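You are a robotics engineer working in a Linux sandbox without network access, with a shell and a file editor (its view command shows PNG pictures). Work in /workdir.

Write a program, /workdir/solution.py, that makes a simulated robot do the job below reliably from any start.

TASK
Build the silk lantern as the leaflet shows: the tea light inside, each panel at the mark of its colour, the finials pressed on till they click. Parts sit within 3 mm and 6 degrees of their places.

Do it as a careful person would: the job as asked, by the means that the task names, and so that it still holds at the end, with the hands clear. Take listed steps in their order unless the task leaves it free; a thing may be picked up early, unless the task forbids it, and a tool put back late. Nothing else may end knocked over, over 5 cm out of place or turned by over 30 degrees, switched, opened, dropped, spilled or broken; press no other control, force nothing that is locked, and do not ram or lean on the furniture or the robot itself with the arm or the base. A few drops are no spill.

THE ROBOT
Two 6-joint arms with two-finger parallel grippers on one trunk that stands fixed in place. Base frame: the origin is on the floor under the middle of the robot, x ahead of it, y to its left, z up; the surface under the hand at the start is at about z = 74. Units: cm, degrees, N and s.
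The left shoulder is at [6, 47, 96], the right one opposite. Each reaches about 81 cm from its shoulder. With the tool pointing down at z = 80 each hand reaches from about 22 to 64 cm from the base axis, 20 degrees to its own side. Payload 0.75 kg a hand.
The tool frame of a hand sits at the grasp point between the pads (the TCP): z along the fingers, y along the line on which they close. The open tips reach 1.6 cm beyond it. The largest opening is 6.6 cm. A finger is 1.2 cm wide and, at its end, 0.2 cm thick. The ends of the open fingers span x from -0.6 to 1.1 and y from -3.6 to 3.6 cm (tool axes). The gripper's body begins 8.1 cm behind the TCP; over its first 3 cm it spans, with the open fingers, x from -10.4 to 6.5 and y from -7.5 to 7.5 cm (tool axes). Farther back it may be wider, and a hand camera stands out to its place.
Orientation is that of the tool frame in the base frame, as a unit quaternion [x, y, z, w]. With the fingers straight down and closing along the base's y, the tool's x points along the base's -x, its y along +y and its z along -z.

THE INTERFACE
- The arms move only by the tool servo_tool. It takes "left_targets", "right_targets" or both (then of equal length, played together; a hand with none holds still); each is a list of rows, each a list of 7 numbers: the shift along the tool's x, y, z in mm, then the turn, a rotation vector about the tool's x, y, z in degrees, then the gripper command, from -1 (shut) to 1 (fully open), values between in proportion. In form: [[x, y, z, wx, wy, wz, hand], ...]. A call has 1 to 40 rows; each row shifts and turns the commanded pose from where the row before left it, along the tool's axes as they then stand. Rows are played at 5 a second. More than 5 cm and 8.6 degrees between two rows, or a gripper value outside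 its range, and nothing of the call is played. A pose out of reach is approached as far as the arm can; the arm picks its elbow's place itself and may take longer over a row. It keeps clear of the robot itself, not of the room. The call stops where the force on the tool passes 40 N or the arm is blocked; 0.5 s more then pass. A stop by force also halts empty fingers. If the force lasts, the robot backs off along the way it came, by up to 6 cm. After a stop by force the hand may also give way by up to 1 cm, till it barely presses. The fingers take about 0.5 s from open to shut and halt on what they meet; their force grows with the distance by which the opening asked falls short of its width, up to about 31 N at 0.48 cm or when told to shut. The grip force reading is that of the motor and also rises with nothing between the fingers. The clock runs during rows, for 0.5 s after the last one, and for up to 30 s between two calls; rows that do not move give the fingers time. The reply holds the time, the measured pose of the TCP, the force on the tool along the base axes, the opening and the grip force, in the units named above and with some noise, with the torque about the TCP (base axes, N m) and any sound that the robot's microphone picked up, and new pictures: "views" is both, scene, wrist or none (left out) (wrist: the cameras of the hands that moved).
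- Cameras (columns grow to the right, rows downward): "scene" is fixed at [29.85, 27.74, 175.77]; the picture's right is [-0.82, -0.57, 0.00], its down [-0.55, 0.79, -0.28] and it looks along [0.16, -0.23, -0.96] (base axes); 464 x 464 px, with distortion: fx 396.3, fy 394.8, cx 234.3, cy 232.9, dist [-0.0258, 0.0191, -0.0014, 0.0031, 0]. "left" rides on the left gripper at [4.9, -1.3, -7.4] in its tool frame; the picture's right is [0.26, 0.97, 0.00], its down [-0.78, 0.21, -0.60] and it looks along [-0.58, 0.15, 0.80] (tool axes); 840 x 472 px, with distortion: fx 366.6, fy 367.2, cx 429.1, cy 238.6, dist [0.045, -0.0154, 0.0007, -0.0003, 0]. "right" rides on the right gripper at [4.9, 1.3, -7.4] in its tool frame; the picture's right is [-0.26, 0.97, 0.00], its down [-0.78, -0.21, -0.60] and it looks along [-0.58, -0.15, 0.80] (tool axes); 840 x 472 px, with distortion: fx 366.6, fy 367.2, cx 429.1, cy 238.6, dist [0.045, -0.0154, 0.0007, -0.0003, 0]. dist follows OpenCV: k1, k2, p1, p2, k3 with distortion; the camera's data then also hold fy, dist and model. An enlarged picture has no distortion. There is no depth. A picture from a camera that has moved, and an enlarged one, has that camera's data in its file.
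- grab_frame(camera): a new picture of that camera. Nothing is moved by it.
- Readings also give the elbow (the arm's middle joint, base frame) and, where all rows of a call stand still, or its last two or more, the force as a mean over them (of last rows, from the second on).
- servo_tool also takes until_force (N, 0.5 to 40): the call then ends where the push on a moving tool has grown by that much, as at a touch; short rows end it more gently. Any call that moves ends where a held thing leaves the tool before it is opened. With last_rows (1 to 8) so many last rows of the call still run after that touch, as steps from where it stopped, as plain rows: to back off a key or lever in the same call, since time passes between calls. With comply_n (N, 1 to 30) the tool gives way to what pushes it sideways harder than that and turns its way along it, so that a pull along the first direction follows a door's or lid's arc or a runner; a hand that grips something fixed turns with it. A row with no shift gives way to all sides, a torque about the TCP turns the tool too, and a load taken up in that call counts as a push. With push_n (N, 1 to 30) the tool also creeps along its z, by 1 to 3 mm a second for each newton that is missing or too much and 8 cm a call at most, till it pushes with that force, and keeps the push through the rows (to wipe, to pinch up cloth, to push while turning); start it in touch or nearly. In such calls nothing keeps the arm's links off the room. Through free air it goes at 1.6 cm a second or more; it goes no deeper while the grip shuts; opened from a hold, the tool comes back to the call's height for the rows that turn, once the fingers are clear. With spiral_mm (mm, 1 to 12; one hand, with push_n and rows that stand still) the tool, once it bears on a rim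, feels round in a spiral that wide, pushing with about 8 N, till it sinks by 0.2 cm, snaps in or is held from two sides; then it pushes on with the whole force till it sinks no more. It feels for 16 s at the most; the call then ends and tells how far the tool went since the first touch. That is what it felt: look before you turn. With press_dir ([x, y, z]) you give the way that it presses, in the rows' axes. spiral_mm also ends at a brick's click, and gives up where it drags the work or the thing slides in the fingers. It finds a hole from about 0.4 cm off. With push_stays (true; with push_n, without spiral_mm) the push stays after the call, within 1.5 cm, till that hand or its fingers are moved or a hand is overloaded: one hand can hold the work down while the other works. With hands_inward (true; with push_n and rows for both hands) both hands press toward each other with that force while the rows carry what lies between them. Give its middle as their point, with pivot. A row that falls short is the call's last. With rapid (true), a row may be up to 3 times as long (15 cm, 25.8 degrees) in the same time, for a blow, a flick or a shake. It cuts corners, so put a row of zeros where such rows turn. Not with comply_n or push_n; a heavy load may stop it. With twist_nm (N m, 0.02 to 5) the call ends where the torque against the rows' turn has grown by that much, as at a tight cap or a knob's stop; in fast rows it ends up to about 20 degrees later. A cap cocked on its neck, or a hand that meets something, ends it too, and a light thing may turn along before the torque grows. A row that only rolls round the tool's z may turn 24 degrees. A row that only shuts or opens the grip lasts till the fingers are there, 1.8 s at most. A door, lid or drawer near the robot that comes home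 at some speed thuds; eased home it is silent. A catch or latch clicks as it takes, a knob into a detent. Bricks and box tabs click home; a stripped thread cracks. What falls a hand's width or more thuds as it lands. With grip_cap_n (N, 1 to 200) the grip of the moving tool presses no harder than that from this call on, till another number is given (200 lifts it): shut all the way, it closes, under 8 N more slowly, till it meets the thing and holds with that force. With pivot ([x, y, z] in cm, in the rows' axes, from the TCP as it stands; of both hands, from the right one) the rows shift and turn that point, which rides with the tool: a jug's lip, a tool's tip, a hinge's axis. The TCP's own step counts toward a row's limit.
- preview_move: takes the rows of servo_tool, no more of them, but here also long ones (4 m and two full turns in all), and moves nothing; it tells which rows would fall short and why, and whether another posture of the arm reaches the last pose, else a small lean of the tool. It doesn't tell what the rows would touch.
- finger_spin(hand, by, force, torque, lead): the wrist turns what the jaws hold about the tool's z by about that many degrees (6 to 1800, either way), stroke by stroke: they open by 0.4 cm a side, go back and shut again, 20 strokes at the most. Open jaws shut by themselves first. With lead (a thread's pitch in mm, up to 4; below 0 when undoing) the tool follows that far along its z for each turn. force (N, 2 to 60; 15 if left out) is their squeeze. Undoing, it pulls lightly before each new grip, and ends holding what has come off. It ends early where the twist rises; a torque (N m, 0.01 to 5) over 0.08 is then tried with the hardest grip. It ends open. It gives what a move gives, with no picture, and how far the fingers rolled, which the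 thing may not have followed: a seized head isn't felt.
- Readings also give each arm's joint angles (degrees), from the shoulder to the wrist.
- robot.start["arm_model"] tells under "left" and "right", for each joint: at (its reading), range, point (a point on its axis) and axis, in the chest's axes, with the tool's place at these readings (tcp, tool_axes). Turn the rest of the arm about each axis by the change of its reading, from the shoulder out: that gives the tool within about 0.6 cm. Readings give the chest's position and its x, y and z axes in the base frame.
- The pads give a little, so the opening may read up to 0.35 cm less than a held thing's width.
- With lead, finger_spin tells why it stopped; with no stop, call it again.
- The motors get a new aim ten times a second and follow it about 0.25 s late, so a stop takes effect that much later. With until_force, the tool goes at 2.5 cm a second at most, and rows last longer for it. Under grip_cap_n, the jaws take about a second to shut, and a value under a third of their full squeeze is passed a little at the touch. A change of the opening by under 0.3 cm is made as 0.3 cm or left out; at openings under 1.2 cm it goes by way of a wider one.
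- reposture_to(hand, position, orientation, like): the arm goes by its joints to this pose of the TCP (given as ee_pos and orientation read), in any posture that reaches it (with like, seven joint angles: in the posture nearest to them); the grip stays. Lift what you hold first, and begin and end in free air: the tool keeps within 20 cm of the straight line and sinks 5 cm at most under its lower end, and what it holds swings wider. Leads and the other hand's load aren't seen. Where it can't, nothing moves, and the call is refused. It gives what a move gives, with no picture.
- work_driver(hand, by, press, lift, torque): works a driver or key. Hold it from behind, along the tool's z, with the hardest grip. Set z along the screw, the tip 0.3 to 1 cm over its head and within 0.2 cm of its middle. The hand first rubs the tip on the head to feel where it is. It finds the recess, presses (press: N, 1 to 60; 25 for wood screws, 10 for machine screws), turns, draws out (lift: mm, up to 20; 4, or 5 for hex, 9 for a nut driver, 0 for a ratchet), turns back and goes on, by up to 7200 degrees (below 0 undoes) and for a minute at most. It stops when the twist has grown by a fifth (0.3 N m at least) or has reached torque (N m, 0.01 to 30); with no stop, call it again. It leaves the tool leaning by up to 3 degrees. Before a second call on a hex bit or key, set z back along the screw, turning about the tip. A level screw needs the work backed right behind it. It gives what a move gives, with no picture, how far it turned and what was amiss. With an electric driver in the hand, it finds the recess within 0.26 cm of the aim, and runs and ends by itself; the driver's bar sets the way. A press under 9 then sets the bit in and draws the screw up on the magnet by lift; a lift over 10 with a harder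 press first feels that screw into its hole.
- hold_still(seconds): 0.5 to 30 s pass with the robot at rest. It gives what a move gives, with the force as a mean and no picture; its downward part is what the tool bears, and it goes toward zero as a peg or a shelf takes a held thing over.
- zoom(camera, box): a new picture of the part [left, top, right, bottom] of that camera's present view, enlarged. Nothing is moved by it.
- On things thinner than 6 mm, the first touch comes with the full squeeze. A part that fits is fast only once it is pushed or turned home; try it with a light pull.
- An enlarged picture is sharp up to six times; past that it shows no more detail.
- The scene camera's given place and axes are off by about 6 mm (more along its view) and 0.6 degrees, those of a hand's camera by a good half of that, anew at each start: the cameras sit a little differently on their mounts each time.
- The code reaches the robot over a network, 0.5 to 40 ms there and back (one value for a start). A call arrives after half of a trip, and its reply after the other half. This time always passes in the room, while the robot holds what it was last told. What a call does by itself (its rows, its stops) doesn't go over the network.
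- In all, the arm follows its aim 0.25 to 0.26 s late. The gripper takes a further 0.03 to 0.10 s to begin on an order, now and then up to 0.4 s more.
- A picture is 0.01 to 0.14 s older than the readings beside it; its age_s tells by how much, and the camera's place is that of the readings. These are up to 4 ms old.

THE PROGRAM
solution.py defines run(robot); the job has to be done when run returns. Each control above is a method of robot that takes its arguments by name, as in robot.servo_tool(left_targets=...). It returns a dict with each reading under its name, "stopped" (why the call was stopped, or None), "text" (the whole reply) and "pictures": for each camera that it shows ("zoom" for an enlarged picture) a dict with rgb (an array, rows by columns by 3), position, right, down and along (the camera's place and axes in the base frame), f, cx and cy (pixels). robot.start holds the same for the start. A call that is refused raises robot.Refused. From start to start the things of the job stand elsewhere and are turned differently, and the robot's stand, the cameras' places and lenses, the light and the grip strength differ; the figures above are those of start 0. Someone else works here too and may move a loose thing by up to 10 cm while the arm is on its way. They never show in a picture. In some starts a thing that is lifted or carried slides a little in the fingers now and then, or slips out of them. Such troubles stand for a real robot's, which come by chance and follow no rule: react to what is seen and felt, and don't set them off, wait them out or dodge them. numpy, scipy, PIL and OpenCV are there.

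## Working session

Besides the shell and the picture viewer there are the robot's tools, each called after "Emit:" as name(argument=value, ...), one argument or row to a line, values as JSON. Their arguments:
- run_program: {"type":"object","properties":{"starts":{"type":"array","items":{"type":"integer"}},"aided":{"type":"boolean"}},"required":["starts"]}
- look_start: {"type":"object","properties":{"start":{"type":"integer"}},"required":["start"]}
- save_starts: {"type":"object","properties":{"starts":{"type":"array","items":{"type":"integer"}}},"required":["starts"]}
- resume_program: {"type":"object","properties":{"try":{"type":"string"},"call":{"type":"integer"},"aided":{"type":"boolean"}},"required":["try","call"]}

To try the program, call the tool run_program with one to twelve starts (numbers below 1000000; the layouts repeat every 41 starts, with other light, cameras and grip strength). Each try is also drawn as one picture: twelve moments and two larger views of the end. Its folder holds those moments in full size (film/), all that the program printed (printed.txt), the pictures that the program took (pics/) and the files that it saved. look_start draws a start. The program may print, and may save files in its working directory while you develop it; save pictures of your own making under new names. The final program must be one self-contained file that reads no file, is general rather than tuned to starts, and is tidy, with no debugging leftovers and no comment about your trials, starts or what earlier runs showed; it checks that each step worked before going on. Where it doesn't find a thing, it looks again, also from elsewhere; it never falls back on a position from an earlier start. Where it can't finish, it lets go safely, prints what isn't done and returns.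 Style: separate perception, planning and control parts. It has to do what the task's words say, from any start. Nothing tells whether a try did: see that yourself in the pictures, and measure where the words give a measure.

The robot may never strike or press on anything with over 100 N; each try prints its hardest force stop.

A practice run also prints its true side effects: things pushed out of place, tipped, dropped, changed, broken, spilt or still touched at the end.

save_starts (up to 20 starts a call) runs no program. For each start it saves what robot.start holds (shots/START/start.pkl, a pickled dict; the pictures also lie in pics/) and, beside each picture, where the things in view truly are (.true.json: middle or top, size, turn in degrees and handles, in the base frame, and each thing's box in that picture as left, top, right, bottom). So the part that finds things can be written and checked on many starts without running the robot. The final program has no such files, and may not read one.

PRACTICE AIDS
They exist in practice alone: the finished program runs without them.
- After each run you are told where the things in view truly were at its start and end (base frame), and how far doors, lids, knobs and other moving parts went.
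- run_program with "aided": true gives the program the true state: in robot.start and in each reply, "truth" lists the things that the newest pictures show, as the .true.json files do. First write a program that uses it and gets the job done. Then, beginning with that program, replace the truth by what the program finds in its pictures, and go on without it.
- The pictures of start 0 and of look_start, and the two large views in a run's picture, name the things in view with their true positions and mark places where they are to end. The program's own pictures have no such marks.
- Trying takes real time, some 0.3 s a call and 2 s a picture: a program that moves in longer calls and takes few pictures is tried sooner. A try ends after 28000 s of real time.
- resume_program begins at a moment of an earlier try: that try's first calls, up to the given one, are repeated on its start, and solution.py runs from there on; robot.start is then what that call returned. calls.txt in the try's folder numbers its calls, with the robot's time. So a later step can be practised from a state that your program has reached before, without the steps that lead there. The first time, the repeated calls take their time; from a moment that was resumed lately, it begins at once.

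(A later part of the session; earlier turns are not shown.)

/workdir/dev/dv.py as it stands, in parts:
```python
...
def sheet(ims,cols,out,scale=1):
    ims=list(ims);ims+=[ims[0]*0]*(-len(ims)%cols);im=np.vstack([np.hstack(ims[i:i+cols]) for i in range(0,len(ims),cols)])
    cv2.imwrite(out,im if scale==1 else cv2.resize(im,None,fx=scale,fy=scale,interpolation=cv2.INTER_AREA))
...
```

```bash
cd /workdir; cat src/e_eyes.py
```

```text
def lying(height, radius, tip=90):
    """The pose of a turned or square part on its side, its middle over the origin."""
    return pose_of(EZ * radius) @ spin(EY, tip * DEG) @ pose_of(-EZ * height / 2)


# The ways in which a thing may rest on the table or on a board: the pose, the doubt in its height
# and in its tilt, and a handicap for the unusual ones.
Rest = namedtuple("Rest", "pose height tilt odds", defaults=(0,))
FLAT, SEATED = Rest(np.eye(4), .02, .1), Rest(np.eye(4), .3, 1.5)
ON_RAILS = Rest(pose_of(EZ * (BOARD_THICK + RAIL_HEIGHT)), .2, 1)
RAISED = pose_of(EZ * BOARD_THICK / 2)
RESTS = {"base": [FLAT],
         "light": [Rest(RAISED, .5, 14), Rest(RAISED @ lying(1.9, 1.9), .5, 10, -.06)],
         "post": [Rest(RAISED, .4, .1), Rest(RAISED @ lying(POST_HEIGHT, 1.1), .5, 5, -.04)],
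         "panel": [Rest(pose_of(EZ * BOARD_THICK), .05, 2)],
         "frame": [ON_RAILS, Rest(RAISED, .5, 4, -.04)],
         "finial": [Rest(RAISED, .4, .1), Rest(RAISED @ lying(2.1, .9), .4, 4, -.03),
                    Rest(RAISED @ lying(2.1, 1.2, 125), .3, 12, -.06)]}
Trial = namedtuple("Trial", "score pose rest fits")
CONFIRMED = {"panel": .68}
WORK_AREA = np.array([(18, -58), (72, 58)])


def resting(pose, rest):
    """The pose of a thing that rests in that way at the same place."""
    return flat_pose(*pose[:2, 3], TABLE, yaw_of(pose)) @ rest.pose


def flat_poses(cloud, z):
    """Poses from rows of x, y and yaw."""
    poses = np.tile(np.eye(4), (len(cloud), 1, 1))
    poses[:, :3, :3] = Rotation.from_rotvec(np.outer(cloud[:, 2], EZ)).as_matrix()
    poses[:, :2, 3], poses[:, 2, 3] = cloud[:, :2], z
    return poses


def table_grid(spacing, z=TABLE):
    axes = [np.arange(low, high, spacing) for low, high in WORK_AREA.T]
    return np.stack(np.meshgrid(*axes, [z], indexing="ij"), axis=-1)[:, :, 0]


class Eyes:
    """Turns pictures into knowledge of the scene."""

    CELL = .5

    def __init__(self, scene):
        self.scene, self.rng = scene, np.random.default_rng(0)
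        self.lenses, self.table_views = {}, []
        self.marks = np.zeros((4, len(COLOURS)))

    def view(self, limb, picture):
        """Prepares a picture; the open fingers in the first one tell how the camera is mounted."""
        view, scene, first = View(picture), self.scene, self.lenses.get(limb.name)
        view.limb, view.joints, view.confirms = limb, limb.joints, set()
        if not first:
            fitter = Fitter(view, Gripper.shape(limb.gap))
            fit = fitter.locate(*scene.expect(limb.camera, limb.fingers), self.rng)
            if fit and fit.matched > .7:
                scene.absorb(limb.camera, limb.fingers, fit)
            self.lenses[limb.name] = view
        tool = inverse(limb.camera.local)
        for side in (1, -1):
            for sections in (Gripper.FINGER, Gripper.KNUCKLE):
                view.cover(carry(tool, Gripper.corners(sections, limb.gap, side)))
        fingers = [(.8, side * (limb.gap / 2 + .3), z) for side in (1, -1) for z in (0, -1, -2)]
        view.balance(first and first.reference, view.project(carry(tool, fingers)))
        self.table_views.append((limb, limb.joints, np.packbits(view.pixels_of("table"), axis=1)))
        return view

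    @contextmanager
    def back_to(self, view):
        """Within this block the arm is taken to stand as it did for the picture."""
        now = view.limb.joints
        view.limb.assume(view.joints)
        yield
        view.limb.assume(now)

    def fitter(self, view, thing):
        back = inverse(view.limb.camera.pose())
        return Fitter(view, thing.shape, [(boxes, back @ pose)
                                          for boxes, pose in self.scene.solids(but=(thing, view.limb))])

    def measure(self, view, thing, movers=()):
        """The fit of a thing near its expected pose; False if it is not there, None if that cannot be told.

        The movers are the things that may have shifted, and the thing with them.
        """
        scene, camera, fitter = self.scene, view.limb.camera, self.fitter(view, thing)
        prior, spread = scene.expect(camera, thing)
        seen, leeway = fitter.samples(prior)[2].sum(), scene.leeway(camera, thing, movers)
        ample = seen > 25 + 16 * thing.shape.radius
        if not ample and (seen < 50 or not movers):
            return None
        fit = fitter.locate(prior, spread + .02 * leeway, self.rng)
        if ample and movers and (not fit or fit.matched < .7 or scene.surprise(camera, thing, fit) > 16):
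            wide = fitter.locate(prior, spread + leeway, self.rng)
            if wide and (not fit or wide.matched > fit.matched + .03 + 15 / seen):
                fit = wide
        self.note(view, thing, fitter, fit)
        if not fit or fit.matched + min(fitter.likeness(fit.pose[None], True)[0][0] - .5, 0) / 2 < .5:
            return False if ample else None
        surprise = scene.surprise(camera, thing, fit)
        if movers and surprise > 16:
            # A jump is believed only if the edges lie clearly better there than part of the way.
            pose = between(prior, fit.pose, 3 / surprise ** .5)
            cautious = fitter.refine(pose, pose, np.zeros((6, 6)))
            if cautious and cautious.matched > fit.matched - .03 - 15 / seen:
                fit = fit._replace(pose=pose, pull=0 * fit.pull)
            elif ample:
                for mover in movers:
                    mover.loosen(mover.slack)
            else:
                return None
        if ample:
            view.confirms.add(thing)
        return fit

    def note(self, view, thing, fitter, fit):
        pass

    def track(self, view, thing):
        """Refines a known thing's pose. False if it is not there, None if the view cannot tell."""
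        base = self.scene.base
        fit = self.measure(view, thing, [thing] + [base] * (thing.parent is base and base not in view.confirms))
        if fit:
            self.accept(view, thing, fit)
        return fit and True

    def accept(self, view, thing, fit):
        self.scene.absorb(view.limb.camera, thing, fit)
        if thing is self.scene.base:
            self.read_marks(view, fit.pose)
        elif thing is self.scene.frame and not thing.parent:
            quarter = self.rails_under(view, fit.pose)
            if quarter is not None:
                self.scene.rails = [resting(thing.pose() @ quarter, ON_RAILS)]

    def read_marks(self, view, base):
        """Counts the colours of the marks on the base, whose pose in the view is given."""
        fitter = self.fitter(view, self.scene.base)
        for votes, quarter in zip(self.marks, QUARTERS):
            points = carry(base @ quarter, [(6.45, y, PLATE_TOP + .03) for y in np.linspace(-1.4, 1.4, 5)])
            pixels = view.project(points[fitter.in_sight(points, base)])
            votes += [view.material(colour, pixels).sum() for colour in COLOURS]

    def rails_under(self, view, frame):
        """The turn at which rails are seen under the top frame, whose pose in the view is given, or None."""
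        fitter = Fitter(view, RAILS, [(self.scene.frame.shape.boxes, frame)])
        fits = [fitter.refine(frame @ quarter, frame @ quarter, doubt(.05, .3)) for quarter in QUARTERS[:2]]
        scores = [fit.matched for fit in fits if fit and fit.seen > 100]
        return QUARTERS[np.argmax(scores)] if len(scores) == 2 and max(scores) > .75 and min(scores) < .55 else None

    def mark_colours(self):
        """The colour on each side of the base, or None while that is in doubt."""
        orders = sorted(itertools.permutations(range(4)), key=lambda order: -self.marks[range(4), order].sum())
        lead = self.marks[range(4), orders[0]].sum() - self.marks[range(4), orders[1]].sum()
        return [COLOURS[k] for k in orders[0]] if lead > 3 else None

    def guesses(self, view, thing, rest, most):
        """A few poses of a thing at rest at which its colours agree with the picture."""
        fitter, shape, rng, count = self.fitter(view, thing), thing.shape, self.rng, 3000
        eye, anchor = view.limb.camera.pose(), shape.material[0]
        rows, columns = np.nonzero(view.pixels_of(anchor))
        if len(rows) < 5:
            return []
        chosen = rng.integers(len(rows), size=count)
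        rays = view.rays(np.c_[columns[chosen], rows[chosen]]) @ eye[:3, :3].T
        spots = carry(rest.pose, shape.spot[rng.choice(np.flatnonzero(shape.material == anchor), count)])
        yaws = rng.uniform(0, 2 * np.pi, count)
        hits = eye[:3, 3] + rays * ((TABLE + spots[:, 2] - eye[2, 3]) / np.minimum(rays[:, 2], -.3))[:, None]
        cloud = np.c_[(hits - Rotation.from_rotvec(np.outer(yaws, EZ)).apply(spots))[:, :2], yaws]
        sizes = max(1, shape.radius / 7) * np.array([1, 1, 1 / (norm(spots[:, :2], axis=1).max() + .3)])
        for jitter, children in ((.5, 25), (.25, 25), (.1, 3), (0, 0)):
            cloud = cloud[np.all((cloud[:, :2] > WORK_AREA[0]) & (cloud[:, :2] < WORK_AREA[1]), axis=1)]
            if not len(cloud):
                return []
            poses = flat_poses(cloud, TABLE) @ rest.pose
            scores, shown = fitter.likeness(inverse(eye) @ poses, exact=not children)
            scores *= np.minimum(shown / .75, 1)
            order = np.argsort(-scores)[:1500]
            leaders = cloud[order[distinct(cloud[order, :2], .6, 50)]]
            if children:
                brood = np.repeat(leaders, children, axis=0)
                cloud = np.vstack([leaders, brood + rng.normal(size=brood.shape) * jitter * sizes])
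        order = order[scores[order] > .55]
        return poses[order[distinct(cloud[order, :2], 1.8, most)]]

    def guesses_by_parts(self, views):
        """Guesses for the base from the frame or the panels on it, which hide most of it."""
        parts = [part for part in self.scene.things if part.known and part.parent is self.scene.base]
        parts = [part for part in parts if part.kind == "frame"] or [part for part in parts if part.kind == "panel"]
        for part, view in itertools.product(parts, views):
            with self.back_to(view):
                poses = self.guesses(view, part, Rest(part.local, 0, 0), 2)
            for pose in (pose @ inverse(part.local) for pose in poses):
                yield np.mean([self.agreement(each, pose @ each.local, views) for each in parts]), pose, FLAT, view

    def lay(self, thing, pose, rest):
        """Enters a thing at a guessed pose."""
        if rest is SEATED:
            return self.seat(thing, inverse(self.scene.base.pose()) @ pose)
        turning = 3 + 20 / thing.shape.radius
        offset = pose[:3, 3] - carry(pose, thing.shape.middle)
        thing.put(None, pose, doubt((.6, .6, rest.height), (rest.tilt, rest.tilt, turning), offset),
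                  doubt((.4, .4, rest.height / 2), (rest.tilt / 2, rest.tilt / 2, turning / 2), offset))

    def seat(self, thing, seat):
        """Enters a part as sitting on the base."""
        thing.seat = seat
        thing.put(self.scene.base, seat, doubt((.05, .05, .08), (.4, .4, 1.5)), doubt((.1, .1, .4), (1.5, 1.5, 3)))

    def agreement(self, thing, pose, views):
        """How far the colours in all pictures bear out a guess; negative if they tell against it."""
        centre, radius = pose_of(carry(pose, thing.shape.middle)), thing.shape.radius
        cloud = self.rng.normal(size=(80, 3)) * (.35, .35, .3 / radius) * max(1, radius / 6)
        poses, total, weight = centre @ flat_poses(cloud, 0) @ inverse(centre) @ pose, 0, 1
        for view in views:
            with self.back_to(view):
                fitter, seen = self.fitter(view, thing), inverse(view.limb.camera.pose()) @ poses
            scores, shown = fitter.likeness(seen)
            (score,), (shown,) = fitter.likeness(seen[[np.argmax(scores * np.minimum(shown, .75))]], exact=True)
            total, weight = total + shown ** 2 * (score - .45), weight + shown ** 2
        return total / weight

    def examine(self, thing, pose, rest, views, agreement):
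        """Tries a guess: it scores by how well the outline matches in two views, and by its colours."""
        fits, misses = [], 0
        with self.scene.supposing():
            self.lay(thing, pose, rest)
            for view in views:
                with self.back_to(view):
                    fit = self.measure(view, thing)
                    if fit and fit.matched > .55 and self.scene.surprise(view.limb.camera, thing, fit) < 25:
                        self.scene.absorb(view.limb.camera, thing, fit)
                        fits.append((view, fit))
                    elif fit is not None:
                        misses += 1
                if len(fits) > 2 or misses > 2 * len(fits):
                    break
            pose = thing.pose()
        return Trial((sum(sorted(fit.matched for _, fit in fits)[-2:]) + agreement) / 2, pose, rest, fits)

    def sweep(self, thing, near, views):
        """Tries all directions in which a thing may lie on its side near a pose."""
        centre = carry(near, thing.shape.middle)
        agreement = self.agreement(thing, near, views)
        views = sorted(views, key=lambda view: norm(view.limb.camera_at(view.joints)[:3, 3] - centre))
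        spots = [flat_pose(*centre[:2], TABLE, yaw * DEG) for yaw in range(0, 360, 30)]
        return [self.examine(thing, spot @ rest.pose, rest, views, agreement + rest.odds)
                for rest in RESTS[thing.kind][1:] for spot in spots]

    def find(self, things, views, thorough=False):
        """Looks all over some pictures for things of one shape whose poses are unknown.

        The places of promising guesses that could not be confirmed are returned.
        """
        thing, guesses, trials = things[0], [], []
        for rest, view in itertools.product(RESTS[thing.kind], views):
            with self.back_to(view):
                poses = self.guesses(view, thing, rest, len(things) + 1)
            guesses += [(self.agreement(thing, pose, views) + rest.odds, pose, rest, view) for pose in poses
                        if not self.is_taken(thing, pose)]
        if thing.kind in SEATS and self.scene.base.known:
            poses = [self.scene.base.pose() @ seat for seat in self.scene.free_seats(thing.kind)]
            guesses += [(self.agreement(thing, pose, views), pose, SEATED, views[-1]) for pose in poses]
        if thing is self.scene.base and thing.last_seen is not None:
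            guesses += [(.3, thing.pose(), FLAT, views[-1]), *self.guesses_by_parts(views[-8:])]
        for agreement, guess, rest, view in sorted(guesses, key=lambda entry: -entry[0]):
            centre = carry(guess, thing.shape.middle)
            nearby = [trial.score for trial in trials if trial.rest is rest
                      and norm(centre - carry(trial.pose, thing.shape.middle)) < 1.5]
            covered = len(nearby) > 2 or max(nearby, default=0) >= .9
            if agreement > .05 and len(trials) < 3 + 5 * len(things) and not covered:
                own_first = sorted(views, key=lambda other: other is not view)
                trials.append(self.examine(thing, guess, rest, own_first, agreement))
        best = max(trials, key=lambda trial: trial.score, default=None)
        if thorough and best and best.score < 1:
            trials += self.sweep(thing, best.pose, views)
        trials.sort(key=lambda trial: -trial.score)
        self.trials = thing, trials  # dev
        for trial in trials:
            thing = next((each for each in things if not each.known), None)
            if thing and trial.score > CONFIRMED.get(thing.kind, .8) and (
                    trial.rest is SEATED or not self.is_taken(thing, trial.pose)):
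                self.adopt(thing, trial)
        missing = [each for each in things if not each.known]
        return [carry(trial.pose, missing[0].shape.middle) for trial in trials
                if missing and not self.is_taken(missing[0], trial.pose)][:len(missing) + 1]

    def adopt(self, thing, trial):
        """Enters a thing that was found. The base is turned so that its marks are where they were."""
        if thing is self.scene.frame and any(self.rails_under(view, fit.pose) is not None for view, fit in trial.fits):
            trial = trial._replace(pose=resting(trial.pose, ON_RAILS), rest=ON_RAILS)
        self.lay(thing, trial.pose, trial.rest)
        marks, self.marks = self.marks, np.zeros_like(self.marks)
        for view, fit in trial.fits:
            if fit.matched > .72 * max(each.matched for _, each in trial.fits):
                with self.back_to(view):
                    self.accept(view, thing, fit)
        quarters = np.argmax([np.sum(np.roll(self.marks, -k, axis=0) * marks) for k in range(4)])
        thing.local = thing.local @ QUARTERS[quarters]
        self.marks = marks + np.roll(self.marks, -quarters, axis=0)

    def is_taken(self, thing, pose):
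        """Whether the middle of a thing at that pose would lie within another thing."""
        centre = carry(pose, thing.shape.middle)
        return any(np.all(np.abs(carry(inverse(other.pose()), centre) - other.shape.middle)
                          < np.abs(other.shape.point - other.shape.middle).max(axis=0) + (.6, .6, 1.2))
                   for other in self.scene.known())

    def read_cells(self, cells, points):
        index = np.round((points[..., :2] - WORK_AREA[0]) / self.CELL).astype(int).clip(0, np.array(cells.shape) - 1)
        return cells[index[..., 0], index[..., 1]]

    def bare_table(self):
        """The cells of the work area in which the bare table top was seen."""
        cells = table_grid(self.CELL)
        bare = np.zeros(cells.shape[:2], np.uint8)
        for limb, joints, packed in self.table_views:
            lens, table = self.lenses[limb.name], np.unpackbits(packed, axis=1)
            points = carry(inverse(limb.camera_at(joints)), cells)
            pixels = lens.project(points)
            inside = np.all((pixels > 0) & (pixels < (lens.width, lens.height)), axis=-1) & (points[..., 2] > 1)
            bare |= inside & (lens.read(table, pixels) > 0)
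        return bare
```

```bash
cd /workdir; cat runs/049_start7223/printed.txt | head -40; cut -c1-200 runs/049_start7223/calls.txt | tail -80; ls runs/049_start7223/pics | tail -50
```

```text
Trouble: the tea light has moved in the fingers
Trouble: the tea light has moved in the fingers
Trouble: the tea light has moved in the fingers
Trouble: the tea light has moved in the fingers
Trouble: the tea light has moved in the fingers
Trouble: the tea light has moved in the fingers
Trouble: the tea light has moved in the fingers
Trouble: the tea light has moved in the fingers
Trouble: the tea light has moved in the fingers
Trouble: the tea light has moved in the fingers
Trouble: the tea light has moved in the fingers
Trouble: the tea light has moved in the fingers
Trouble: the tea light has moved in the fingers
Trouble: the tea light has moved in the fingers
Trouble: the tea light has moved in the fingers
Not done: tea light (not in place), post (not in place), post (not in place), post (not in place), post (not in place), yellow panel (not in place), red panel (not in place), black panel (not in place), blue panel (not in place), top frame (not in place), finial (not in place), finial (not in place), finial (not in place), finial (not in place)
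45 129.9 s servo_tool
46 130.6 s servo_tool
47 131.9 s servo_tool
48 132.9 s servo_tool
49 133.8 s servo_tool
50 134.8 s servo_tool
51 135.9 s servo_tool
52 144.5 s servo_tool
53 145.8 s servo_tool
54 146.8 s servo_tool
55 148.9 s servo_tool
56 150.5 s servo_tool
57 151.2 s servo_tool
58 152.6 s servo_tool
59 154.0 s servo_tool
60 154.8 s servo_tool
61 155.8 s servo_tool
62 161.4 s servo_tool
63 162.1 s servo_tool
64 163.1 s servo_tool
65 166.2 s servo_tool
66 166.9 s servo_tool
67 169.0 s servo_tool
68 177.6 s servo_tool
69 179.6 s servo_tool
70 180.3 s servo_tool
71 182.4 s servo_tool
72 183.1 s servo_tool
73 184.4 s servo_tool
74 185.3 s servo_tool
75 186.3 s servo_tool
76 188.6 s servo_tool
77 190.2 s servo_tool
78 199.2 s servo_tool
79 201.3 s servo_tool
80 202.0 s servo_tool
81 211.2 s servo_tool
82 213.5 s servo_tool
83 214.2 s servo_tool
84 223.2 s servo_tool
85 224.0 s servo_tool
86 229.8 s servo_tool
87 230.6 s servo_tool
88 234.4 s servo_tool
89 235.2 s servo_tool
90 240.1 s servo_tool
91 240.8 s servo_tool
92 244.7 s servo_tool
93 245.5 s servo_tool
94 250.3 s servo_tool
95 251.0 s servo_tool
96 260.4 s servo_tool
97 262.7 s servo_tool
98 263.4 s servo_tool
99 272.6 s servo_tool
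100 273.3 s servo_tool
101 275.5 s servo_tool
102 276.2 s servo_tool
103 278.7 s servo_tool
104 279.4 s servo_tool
105 282.5 s servo_tool
106 283.2 s servo_tool
107 287.3 s servo_tool
108 288.1 s servo_tool
109 292.6 s servo_tool
110 293.3 s servo_tool
111 298.4 s servo_tool
112 299.2 s servo_tool
113 307.8 s servo_tool
114 308.5 s servo_tool
115 315.8 s servo_tool
116 316.6 s servo_tool
117 322.8 s servo_tool
118 323.6 s servo_tool
119 329.8 s servo_tool
120 330.5 s servo_tool
121 333.2 s servo_tool
122 334.3 s servo_tool
123 335.9 s servo_tool
124 338.4 s servo_tool
075_left.json
075_left.png
079_left.json
079_left.png
082_left.json
082_left.png
087_left.json
087_left.png
089_left.json
089_left.png
099_left.json
099_left.png
103_left.json
103_left.png
106_left.json
106_left.png
108_left.json
108_left.png
110_left.json
110_left.png
113_left.json
113_left.png
115_left.json
115_left.png
118_left.json
118_left.png
121_left.json
121_left.png
124_left.json
124_left.png
126_left.json
126_left.png
128_left.json
128_left.png
130_left.json
130_left.png
133_left.json
133_left.png
135_left.json
135_left.png
137_left.json
137_left.png
140_left.json
140_left.png
142_left.json
142_left.png
144_left.json
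144_left.png
147_left.json
147_left.png
```

View /workdir/runs/049_start7223/film.png

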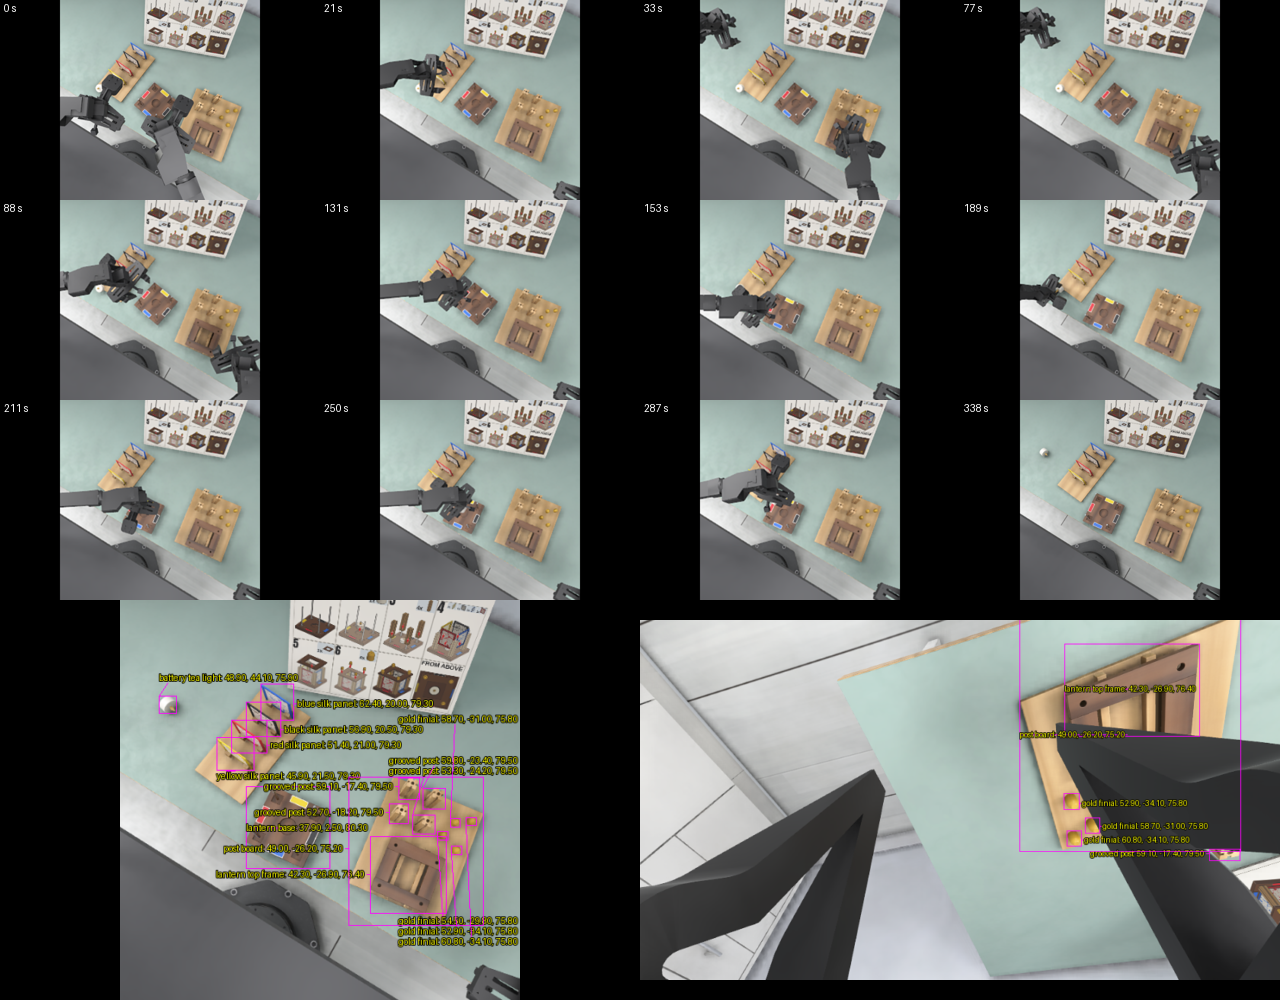

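```bash
cd /workdir; cat dev/dv.py; ls runs/049_start7223/pics/*.png | wc -l; ls runs/049_start7223/pics/*.png | head -60 | xargs -n1 basename | tr '\n' ' '; cat runs/049_start7223/pics/087_left.json
```

```text
import sys,pickle,json,time,os
for f in sorted(os.listdir('/workdir/src')):
    if f.endswith('.py') and f[0] in os.environ.get('PARTS','abcdefgh'): exec(compile(open('/workdir/src/'+f).read(),'/workdir/src/'+f,'exec'))
np.set_printoptions(precision=3,suppress=True,linewidth=220)
def pic(p): return p if 'rgb' in p else {**p,'rgb':np.ascontiguousarray((cv2.imread(p['file']) if 'file' in p else cv2.imdecode(p['png'],1))[:,:,::-1])}
def campose(p):
    u,_,v=np.linalg.svd(np.array([p['right'],p['down'],p['along']]).T);return pose_of(p['position'],u@v)
def toolpose(r,h):return pose_of(r[h+'_ee_pos'],Rotation.from_quat(r[h+'_orientation']).as_matrix())
def loadlog(run):return pickle.load(open(f'/workdir/runs/{run}/log.pkl','rb'))
def loadstart(s):return pickle.load(open(f'/workdir/shots/{s}/start.pkl','rb'))
def truth(s):
    T={}
    for c in('scene','left','right'):
        for t in json.load(open(f'/workdir/shots/{s%41}/pics/000_{c}.true.json'))['things']:T[(t['name'],tuple(t['centre']))]=t
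    return list(T.values())
def dots(im,px,hits,z=1):
    for p,h in zip(px,hits):cv2.circle(im,tuple(np.round(((p+.5)*z-.5)*16).astype(int).tolist()),14,(0,255,0) if h>.4 else (0,0,255),-1,cv2.LINE_AA,4)
def sheet(ims,cols,out,scale=1):
    ims=list(ims);ims+=[ims[0]*0]*(-len(ims)%cols);im=np.vstack([np.hstack(ims[i:i+cols]) for i in range(0,len(ims),cols)])
    cv2.imwrite(out,im if scale==1 else cv2.resize(im,None,fx=scale,fy=scale,interpolation=cv2.INTER_AREA))
def label(im,s,y=16):cv2.putText(im,s,(4,y),0,.55,(0,0,0),3);cv2.putText(im,s,(4,y),0,.55,(255,255,0),1)
def true_pose(t,shape):
    """rough pose from a truth entry (tilt direction unknown)"""
    c=np.array(t['centre'],float);n=t['name'];yaw=t['yaw']*DEG
    if 'board' in n:return flat_pose(c[0],c[1],74,yaw+np.pi/2)
    z={'base':74,'post':c[2]-4.75,'panel':c[2]-4.5,'frame':c[2]-.4,'finial':c[2]-1.05,'light':c[2]-1.9}[n.split()[-1]]
    return flat_pose(c[0],c[1],z,yaw)
def seed(scene,T):
    left={'post':list(scene.posts),'finial':list(scene.finials)}
    for t in T:
        n=t['name'];k=n.split()[-1]
        if t['tilt']>5:continue
        th={'lantern base':scene.base,'post board':scene.boards[0],'panel board':scene.boards[1],'battery tea light':scene.light,'lantern top frame':scene.frame}.get(n)
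        if th is None:th=scene.panels[n.split()[0]] if k=='panel' else left[k].pop()
        th.put(None,true_pose(t,th.shape),doubt((.05,.05,.03),(1.5,1.5,.5) if k=='panel' else (.1,.1,.5)),doubt(.2,2))
exec(open('/workdir/dev/rec.py').read())
def last_state(run,n=None):
    ns=sorted(int(f[6:-4]) for f in os.listdir('/workdir/runs/'+run) if f.startswith('state_'));return restore('/workdir/runs/%s/state_%d.pkl'%(run,ns[-1] if n is None else ns[n]))
43
000_left.png 000_right.png 000_scene.png 006_left.png 011_left.png 015_left.png 019_left.png 023_right.png 026_right.png 030_right.png 034_right.png 038_left.png 042_left.png 046_right.png 051_right.png 056_left.png 058_left.png 071_left.png 075_left.png 079_left.png 082_left.png 087_left.png 089_left.png 099_left.png 103_left.png 106_left.png 108_left.png 110_left.png 113_left.png 115_left.png 118_left.png 121_left.png 124_left.png 126_left.png 128_left.png 130_left.png 133_left.png 135_left.png 137_left.png 140_left.png 142_left.png 144_left.png 147_left.png {"position": [31.22, 32.95, 87.04], "right": [0.9066, 0.1703, 0.3862], "down": [-0.1195, -0.7741, 0.6217], "along": [0.4048, -0.6098, -0.6814], "f": 366.6, "cx": 429.1, "cy": 238.6, "fy": 367.2, "dist": [0.045, -0.0154, 0.0007, -0.0003, 0], "model": "radial", "age_s": 0.041}
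```

```bash
cd /workdir; cat src/c_perception.py
```

```text
# =============================================================================
# Perception
# =============================================================================

# Materials by log red/green, log green/blue and log brightness against the table: mean and spread.
FEATURES = np.array([[1, -1, 0], [0, 1, -1], BRIGHT], np.float32)
MATERIALS = {"table": ((0, 0, -.05), (.022, .022, .3)), "finger": ((.1, -.03, -1.2), (.03, .03, .2)),
             "brown": ((.34, .12, -.53), (.05, .045, .2)), "wood": ((.28, .26, -.15), (.06, .06, .3)),
             "shade": ((.34, .3, -1.1), (.09, .12, .25)), "gold": ((.31, .69, -.28), (.06, .11, .3)),
             "white": ((.12, -.02, .3), (.04, .04, .2)), "flame": ((.27, .38, -.07), (.06, .08, .25)),
             "yellow": ((.22, 1.08, -.3), (.07, .22, .35)), "red": ((1.2, -.1, -.7), (.22, .12, .35)),
             "blue": ((-.39, -.6, -.5), (.12, .12, .35)), "black": ((.14, -.05, -1.2), (.05, .05, .3))}


class View:
    """One picture of a hand camera. Points are given in the camera's frame."""

    BINS = 8

    def __init__(self, picture):
        self.rgb = picture["rgb"]
        self.height, self.width = self.rgb.shape[:2]
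        self.focal = np.array([picture["f"], picture.get("fy", picture["f"])])
        self.centre = np.array([picture["cx"], picture["cy"]]) - .5
        self.dist = np.array(picture.get("dist", np.zeros(5)), float)
        self.linear = (65535 * (np.arange(256) / 255) ** 2.2).astype(np.uint16)[self.rgb]
        self.hidden = np.zeros((self.height, self.width), np.uint8)
        self.reference = self.colour = self.distances = None

    def log_rgb(self):
        return np.log(cv2.GaussianBlur(self.rgb.astype(np.float32), (0, 0), 1.) + 12)

    def project(self, points):
        k1, k2, p1, p2, _ = self.dist
        depth = np.maximum(points[..., 2], .3)
        x, y = points[..., 0] / depth, points[..., 1] / depth
        r2 = np.minimum(x * x + y * y, 2.)
        gain = 1 + r2 * (k1 + r2 * k2)
        bent = np.stack([x * gain + 2 * p1 * x * y + p2 * (r2 + 2 * x * x),
                         y * gain + p1 * (r2 + 2 * y * y) + 2 * p2 * x * y], axis=-1)
        return bent * self.focal + self.centre

    def jacobian(self, points, origin):
        """Pixels per step of the body that carries the points, shape (n, 2, 6)."""
        shifts = (self.project(points[:, None] + 1e-3 * np.eye(3)) - self.project(points)[:, None]) / 1e-3
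        shifts = shifts.transpose(0, 2, 1)
        return np.concatenate([shifts, np.cross((points - origin)[:, None], shifts)], axis=2)

    def cover(self, points):
        hull = cv2.convexHull(np.clip(self.project(points), -5000, 5000).astype(np.int32))
        cv2.fillConvexPoly(self.hidden, hull, 1)
        cv2.polylines(self.hidden, [hull], True, 1, 9)

    def read(self, image, pixels):
        columns = np.clip(pixels[..., 0] + .5, 0, self.width - 1).astype(int)
        rows = np.clip(pixels[..., 1] + .5, 0, self.height - 1).astype(int)
        return image[rows, columns]

    def shows(self, pixels):
        inside = np.all((pixels > 3) & (pixels < [self.width - 4, self.height - 4]), axis=-1)
        return inside & (self.read(self.hidden, pixels) == 0)

    def balance(self, reference, finger_pixels):
        """Measures colours against the table's; if that is not known, the fingers tell it roughly."""
        features, reaches = cv2.transform(self.log_rgb(), FEATURES), (.025,)
        if reference is None:
            reference = np.median(self.read(features, finger_pixels), axis=0) - MATERIALS["finger"][0]
            reaches = (.06, .03, .025)
        for reach in reaches:
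            sample = features[::4, ::4][self.hidden[::4, ::4] == 0]
            sample = sample[np.all(np.abs(sample - reference) < (reach, reach, .7), axis=1)]
            if len(sample) > 600:
                reference = np.median(sample, axis=0)
        self.reference = reference.astype(np.float32)
        self.colour = (features - self.reference).astype(np.float16)

    def material(self, name, pixels=None):
        """How much some pixels, or all of them, look like the material, from 0 to 1."""
        if name.startswith("not "):
            return 1 - self.material(name[4:], pixels)
        mean, spread = np.array(MATERIALS[name], np.float32)
        away = ((self.colour if pixels is None else self.read(self.colour, pixels)) - mean) / spread
        return 1 / (1 + (np.einsum("...i,...i", away, away) / 5) ** 3)

    def pixels_of(self, name):
        return (self.material(name) > .5) & (self.hidden == 0)

    def rays(self, pixels):
        matrix = np.array([[self.focal[0], 0, self.centre[0]], [0, self.focal[1], self.centre[1]], [0, 0, 1]])
        flat = cv2.undistortPoints(pixels[:, None].astype(float), matrix, self.dist)[:, 0]
        return np.c_[flat, np.ones(len(flat))]

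    def edge_distances(self):
        """For each of several directions, the distance to the nearest edge, in quarter pixels."""
        if self.distances is None:
            log = self.log_rgb()
            dx, dy = (cv2.Sobel(log, cv2.CV_32F, *order, scale=1000 / 8) for order in ((1, 0), (0, 1)))
            edges = (cv2.Canny(dx.astype(np.int16), dy.astype(np.int16), 14, 30, L2gradient=True) > 0)
            edges &= self.hidden == 0
            doubled = np.arctan2(2 * (dx * dy)[edges].sum(1), (dx * dx - dy * dy)[edges].sum(1))
            maps = np.ones((self.BINS, self.height, self.width), np.uint8)
            for k in range(self.BINS):
                maps[k][edges] = np.abs(wrapped(doubled / 2 - k * np.pi / self.BINS, np.pi)) > 22 * DEG
            distances = (np.minimum(cv2.distanceTransform(each, cv2.DIST_L2, 3), 99) for each in maps)
            self.distances = np.array([cv2.convertScaleAbs(each, alpha=4) for each in distances])
        return self.distances

    def find_edges(self, pixels, normals, keys, reach):
        """The offset of the best edge near each pixel along its normal, and its contrast."""
        offsets = np.arange(-np.ceil(reach) - 3, np.ceil(reach) + 3.1, .5)
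        tangents = normals[:, ::-1] * [1, -1]
        line = pixels[:, None] + offsets[:, None] * normals[:, None]
        profile = np.mean([cv2.remap(self.linear, (line + along * tangents[:, None]).astype(np.float32),
                                     None, cv2.INTER_LINEAR, borderMode=cv2.BORDER_REPLICATE)
                           for along in (-1.5, -.5, .5, 1.5)], axis=0) / 65535
        slope = gaussian_filter1d(profile, 1.5, axis=1, order=1)
        level = gaussian_filter1d(profile, 3., axis=1) + .012
        relative, keyed = slope / level, np.any(keys, axis=1)[:, None]
        contrast = np.where(keyed, np.einsum("nkc,nc->nk", relative, keys), norm(relative, axis=2) / 3 ** .5)
        peaks = (contrast >= np.roll(contrast, 1, axis=1)) & (contrast >= np.roll(contrast, -1, axis=1))
        merit = np.sqrt(np.maximum(contrast, 0)) * np.exp(-(offsets / reach) ** 2)
        merit *= peaks & (np.abs(offsets) <= reach + .5)
        best, rows = np.clip(merit.argmax(axis=1), 4, len(offsets) - 5), np.arange(len(pixels))
        # Blur acts on linear light, so that is where the edge's exact place is taken from.
        direction = np.where(keyed, keys, relative[rows, best]) / level[rows, best]
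        rise = np.einsum("nkc,nc->nk", slope, direction)
        near = best[:, None] + np.arange(-2, 3)
        top = near[rows, rise[rows[:, None], near].argmax(axis=1)]
        before, peak, after = rise[rows, top - 1], rise[rows, top], rise[rows, top + 1]
        fraction = np.clip(.5 * (before - after) / np.minimum(before - 2 * peak + after, -1e-9), -1, 1)
        return offsets[top] + .5 * fraction, np.where(merit.max(axis=1) > 0, contrast[rows, best], 0)


def blocked(eye, points, boxes, shrink):
    """Which points lie behind one of the boxes, seen from the eye."""
    rays = points - eye
    rays = np.where(np.abs(rays) < 1e-9, 1e-9, rays)[:, None]
    half = boxes[:, 1] - shrink
    first, second = (boxes[:, 0] - half - eye) / rays, (boxes[:, 0] + half - eye) / rays
    enter, leave = np.minimum(first, second).max(axis=2), np.maximum(first, second).min(axis=2)
    return np.any((enter < leave) & (enter < 1) & (leave > 0), axis=1)


Fit = namedtuple("Fit", "pose information pull seen matched")


class Fitter:
    """Fits one shape to one view. Poses are in the camera's frame."""

    FLOOR = np.r_[[.008] * 3, [.04 * DEG] * 3]
    SHRINK = .35, .014

    def __init__(self, view, shape, others=()):
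        self.view, self.shape, self.others = view, shape, others

    def in_sight(self, points, own_pose=None):
        """Which of some points nothing hides."""
        clear = self.view.shows(self.view.project(points)) & (points[:, 2] > 1.5)
        bodies = [(boxes, pose, -.04) for boxes, pose in self.others]
        if own_pose is not None and len(self.shape.boxes) and not self.shape.round:
            bodies.append((self.shape.boxes, own_pose, .04))
        for boxes, pose, shrink in bodies:
            back = inverse(pose)
            clear[clear] = ~blocked(back[:3, 3], carry(back, points[clear]), boxes, shrink)
        return clear

    def likeness(self, poses, exact=False):
        """How well the colours agree at each of the poses, and what share of the spots is in sight."""
        view, shape = self.view, self.shape
        turned = poses[:, :3, :3].transpose(0, 2, 1)
        points = shape.spot @ turned + poses[:, None, :3, 3]
        pixels = view.project(points)
        facing = np.sum(points * (shape.facing @ turned), axis=2) <= 0
        shown = self.in_sight(points.reshape(-1, 3)).reshape(facing.shape) if exact else view.shows(pixels)
        shown &= facing
        scores = []
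        for material in np.unique(shape.material):
            these = shape.material == material
            values = view.material(material, pixels[:, these]) * shown[:, these]
            scores.append((values.sum(axis=1) + .25) / (shown[:, these].sum(axis=1) + .5))
        return np.prod(scores, axis=0) ** (1 / len(scores)), shown.sum(axis=1) / facing.sum(axis=1)

    def samples(self, pose):
        """The edge samples to be seen, their keys, and the pixels of edge each stands for."""
        shape = self.shape
        sight = inverse(pose)[:3, 3] - shape.point
        front1, front2 = np.sum(sight * shape.face1, axis=1) > 0, np.sum(sight * shape.face2, axis=1) > 0
        index = np.flatnonzero((front1 != front2) | (front1 & shape.crease))
        index = index[self.in_sight(carry(pose, shape.point[index]), pose)]
        ends = [self.view.project(carry(pose, shape.point[index] + sign * shape.length[index, None]
                                        * shape.tangent[index] / 2)) for sign in (1, -1)]
        lengths = norm(ends[0] - ends[1], axis=1)
        strides = np.floor(np.cumsum(np.minimum(lengths, 3)) / 3)
        keep = np.diff(strides, prepend=0) > 0
        index, lengths = index[keep], np.maximum(lengths[keep], 3)
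        flat = np.all(shape.face1[index] == shape.face2[index], axis=1)
        keyed = flat | (front1 != front2)[index]
        return index, shape.key[index] * keyed[:, None], lengths

    def traces(self, pose, index):
        """Pixels, edge normals (towards the keyed side) and Jacobians of some samples."""
        points = carry(pose, self.shape.point[index])
        jacobian = self.view.jacobian(points, pose[:3, 3])
        tangents, sides = (np.einsum("nij,nj->ni", jacobian[:, :, :3], vectors[index] @ pose[:3, :3].T)
                           for vectors in (self.shape.tangent, self.shape.side))
        normals = tangents[:, ::-1] * [1, -1] / (norm(tangents, axis=1, keepdims=True) + 1e-9)
        normals *= np.where(np.sum(normals * sides, axis=1) < 0, -1, 1)[:, None]
        return self.view.project(points), normals, jacobian

    def search(self, prior, spread, rng):
        """A few poses within the prior's spread at which the outline lies on edges."""
        index, _, lengths = self.samples(prior)
        if len(index) < 6:
            return []
        index = index[np.searchsorted(np.cumsum(lengths), (np.arange(130) + .5) / 130 * lengths.sum())]
        _, _, jacobian = self.traces(prior, index)
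        root = np.linalg.cholesky(spread + 1e-10 * np.eye(6))
        pixels_per_sigma, axes = np.linalg.svd((jacobian @ root).reshape(-1, 6) / len(index) ** .5,
                                               full_matrices=False)[1:]
        if pixels_per_sigma[0] < 1.2:
            return [prior]
        root = root @ axes.T
        cloud = rng.normal(size=(int(np.clip(400 * pixels_per_sigma[0], 1200, 6000)), 6)) * 1.3
        blur = max(2., .45 * pixels_per_sigma[0])
        while True:
            scores = self.chamfer(prior, index, cloud @ root.T, blur) - .004 * np.sum(cloud ** 2, axis=1)
            cloud = cloud[np.argsort(-scores)]
            leaders = cloud[distinct(cloud[:400] * pixels_per_sigma, blur, 40)]
            if blur < 1.6:
                break
            blur *= .62
            jitter = np.minimum(blur / (pixels_per_sigma + 1e-9), .6)
            parents = leaders[(rng.random(1000) ** 2 * len(leaders)).astype(int)]
            cloud = np.vstack([leaders, parents + rng.normal(size=parents.shape) * jitter * .7])
        leaders = leaders[distinct(leaders * pixels_per_sigma, 3., 3)]
        return [prior] + [nudged(prior, root @ leader) for leader in leaders]

    def chamfer(self, pose, index, steps, blur):
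        """How well the samples lie on edges of their direction after each of the steps."""
        view, normals = self.view, self.traces(pose, index)[1]
        bins = np.round(np.arctan2(normals[:, 1], normals[:, 0]) / np.pi * view.BINS).astype(int) % view.BINS
        turns = Rotation.from_rotvec(steps[:, 3:]).as_matrix() @ pose[:3, :3]
        points = self.shape.point[index] @ turns.transpose(0, 2, 1) + (pose[:3, 3] + steps[:, :3])[:, None]
        pixels = view.project(points.astype(np.float32))
        columns = np.clip(pixels[..., 0] + .5, 0, view.width - 1).astype(int)
        rows = np.clip(pixels[..., 1] + .5, 0, view.height - 1).astype(int)
        closeness = 1 / (1 + (view.edge_distances()[bins, rows, columns] / (4 * blur)) ** 2)
        return np.where(view.shows(pixels), closeness, .3).mean(axis=1)

    def refine(self, pose, prior, spread):
        """Pulls the shape onto the nearest edges. A seventh unknown is by how much all of them seem shifted inward."""
        stiffness = np.pad(np.linalg.inv(spread + 1e-10 * np.eye(6)), (0, 1))
        shrinking = np.hypot(self.SHRINK[0], self.SHRINK[1] * self.view.focal[0] / max(pose[2, 3], 5))
        for stage, reach in enumerate((3.5, 2.5, 2., 1.5)):
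            if stage in (0, 2):
                index, keys, lengths = self.samples(pose)
                if len(index) < 6:
                    return None
            pixels, normals, jacobian = self.traces(pose, index)
            offsets, contrast = self.view.find_edges(pixels, normals, keys, reach)
            rows = np.c_[np.einsum("ni,nij->nj", normals, jacobian), np.ones(len(index))]
            trust = contrast ** 2 / (contrast ** 2 + .012 ** 2)
            away, step = np.r_[step_between(prior, pose), 0], np.zeros(7)
            for tolerance in (reach, .6 * reach, .45 * reach):
                weights = trust / (1 + ((offsets - rows @ step) / tolerance) ** 2) ** 2
                # The samples of one line share their bias, so a long line counts for little more.
                shared = np.bincount(self.shape.line[index], weights)[self.shape.line[index]]
                weights /= .4 ** 2 + shared * .2 ** 2
                information, pull = (rows.T * weights) @ rows, (rows.T * weights) @ offsets
                information[6, 6] += shrinking ** -2
                step = np.linalg.solve(information + stiffness, pull - stiffness @ away)
            pose = nudged(pose, step[:6])
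        hits = trust * np.exp(-.5 * ((offsets - rows @ step) / .8) ** 2)
        self.debug = pixels, hits, offsets - rows @ step, index, contrast  # dev
        reduce = np.c_[np.eye(6), -information[:6, 6] / information[6, 6]]
        information, pull = reduce @ information[:, :6], reduce @ (pull - information @ step)
        soften = np.linalg.inv(2 * np.eye(6) + information * self.FLOOR ** 2)
        return Fit(pose, soften @ information, soften @ pull, lengths.sum(), hits @ lengths / lengths.sum())

    def locate(self, prior, spread, rng):
        """The best fit within the prior's spread, or None if too little would be in sight."""
        stiffness = np.linalg.inv(spread + 1e-10 * np.eye(6))

        def merit(fit):
            away = step_between(prior, fit.pose)
            return fit.matched - .004 * away @ stiffness @ away

        fits = [self.refine(pose, prior, spread) for pose in self.search(prior, spread, rng)]
        return max(filter(None, fits), key=merit, default=None)


def distinct(points, spacing, most):
    """Indices of the first points that keep the spacing from those before them."""
    free, chosen = np.ones(len(points), bool), []
    while free.any() and len(chosen) < most:
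        chosen.append(free.argmax())
        free &= norm(points - points[chosen[-1]], axis=1) > spacing
    return chosen
```

```bash
cd /workdir; cat > dev/shp.py <<'E'
import sys,cv2,numpy as np,glob,os
run=sys.argv[1]; names=sys.argv[2].split(','); cols=int(sys.argv[3]) if len(sys.argv)>3 else 3; sc=float(sys.argv[4]) if len(sys.argv)>4 else .6
ims=[]
for n in names:
    f=glob.glob(f'/workdir/runs/{run}/pics/{int(n):03d}_*.png')
    f=[x for x in f if 'scene' not in x]
    for x in f:
        im=cv2.imread(x); cv2.putText(im,os.path.basename(x),(4,24),0,.9,(0,0,0),4);cv2.putText(im,os.path.basename(x),(4,24),0,.9,(255,255,0),2); ims.append(im)
ims+=[ims[0]*0]*(-len(ims)%cols)
im=np.vstack([np.hstack(ims[i:i+cols]) for i in range(0,len(ims),cols)])
cv2.imwrite('/workdir/tmp/sheet.png',cv2.resize(im,None,fx=sc,fy=sc,interpolation=cv2.INTER_AREA))
E
python dev/shp.py 049_start7223 75,79,82,87,89,99,103,106,108,110,113,115 3 .6
```

```text
(no output)
```

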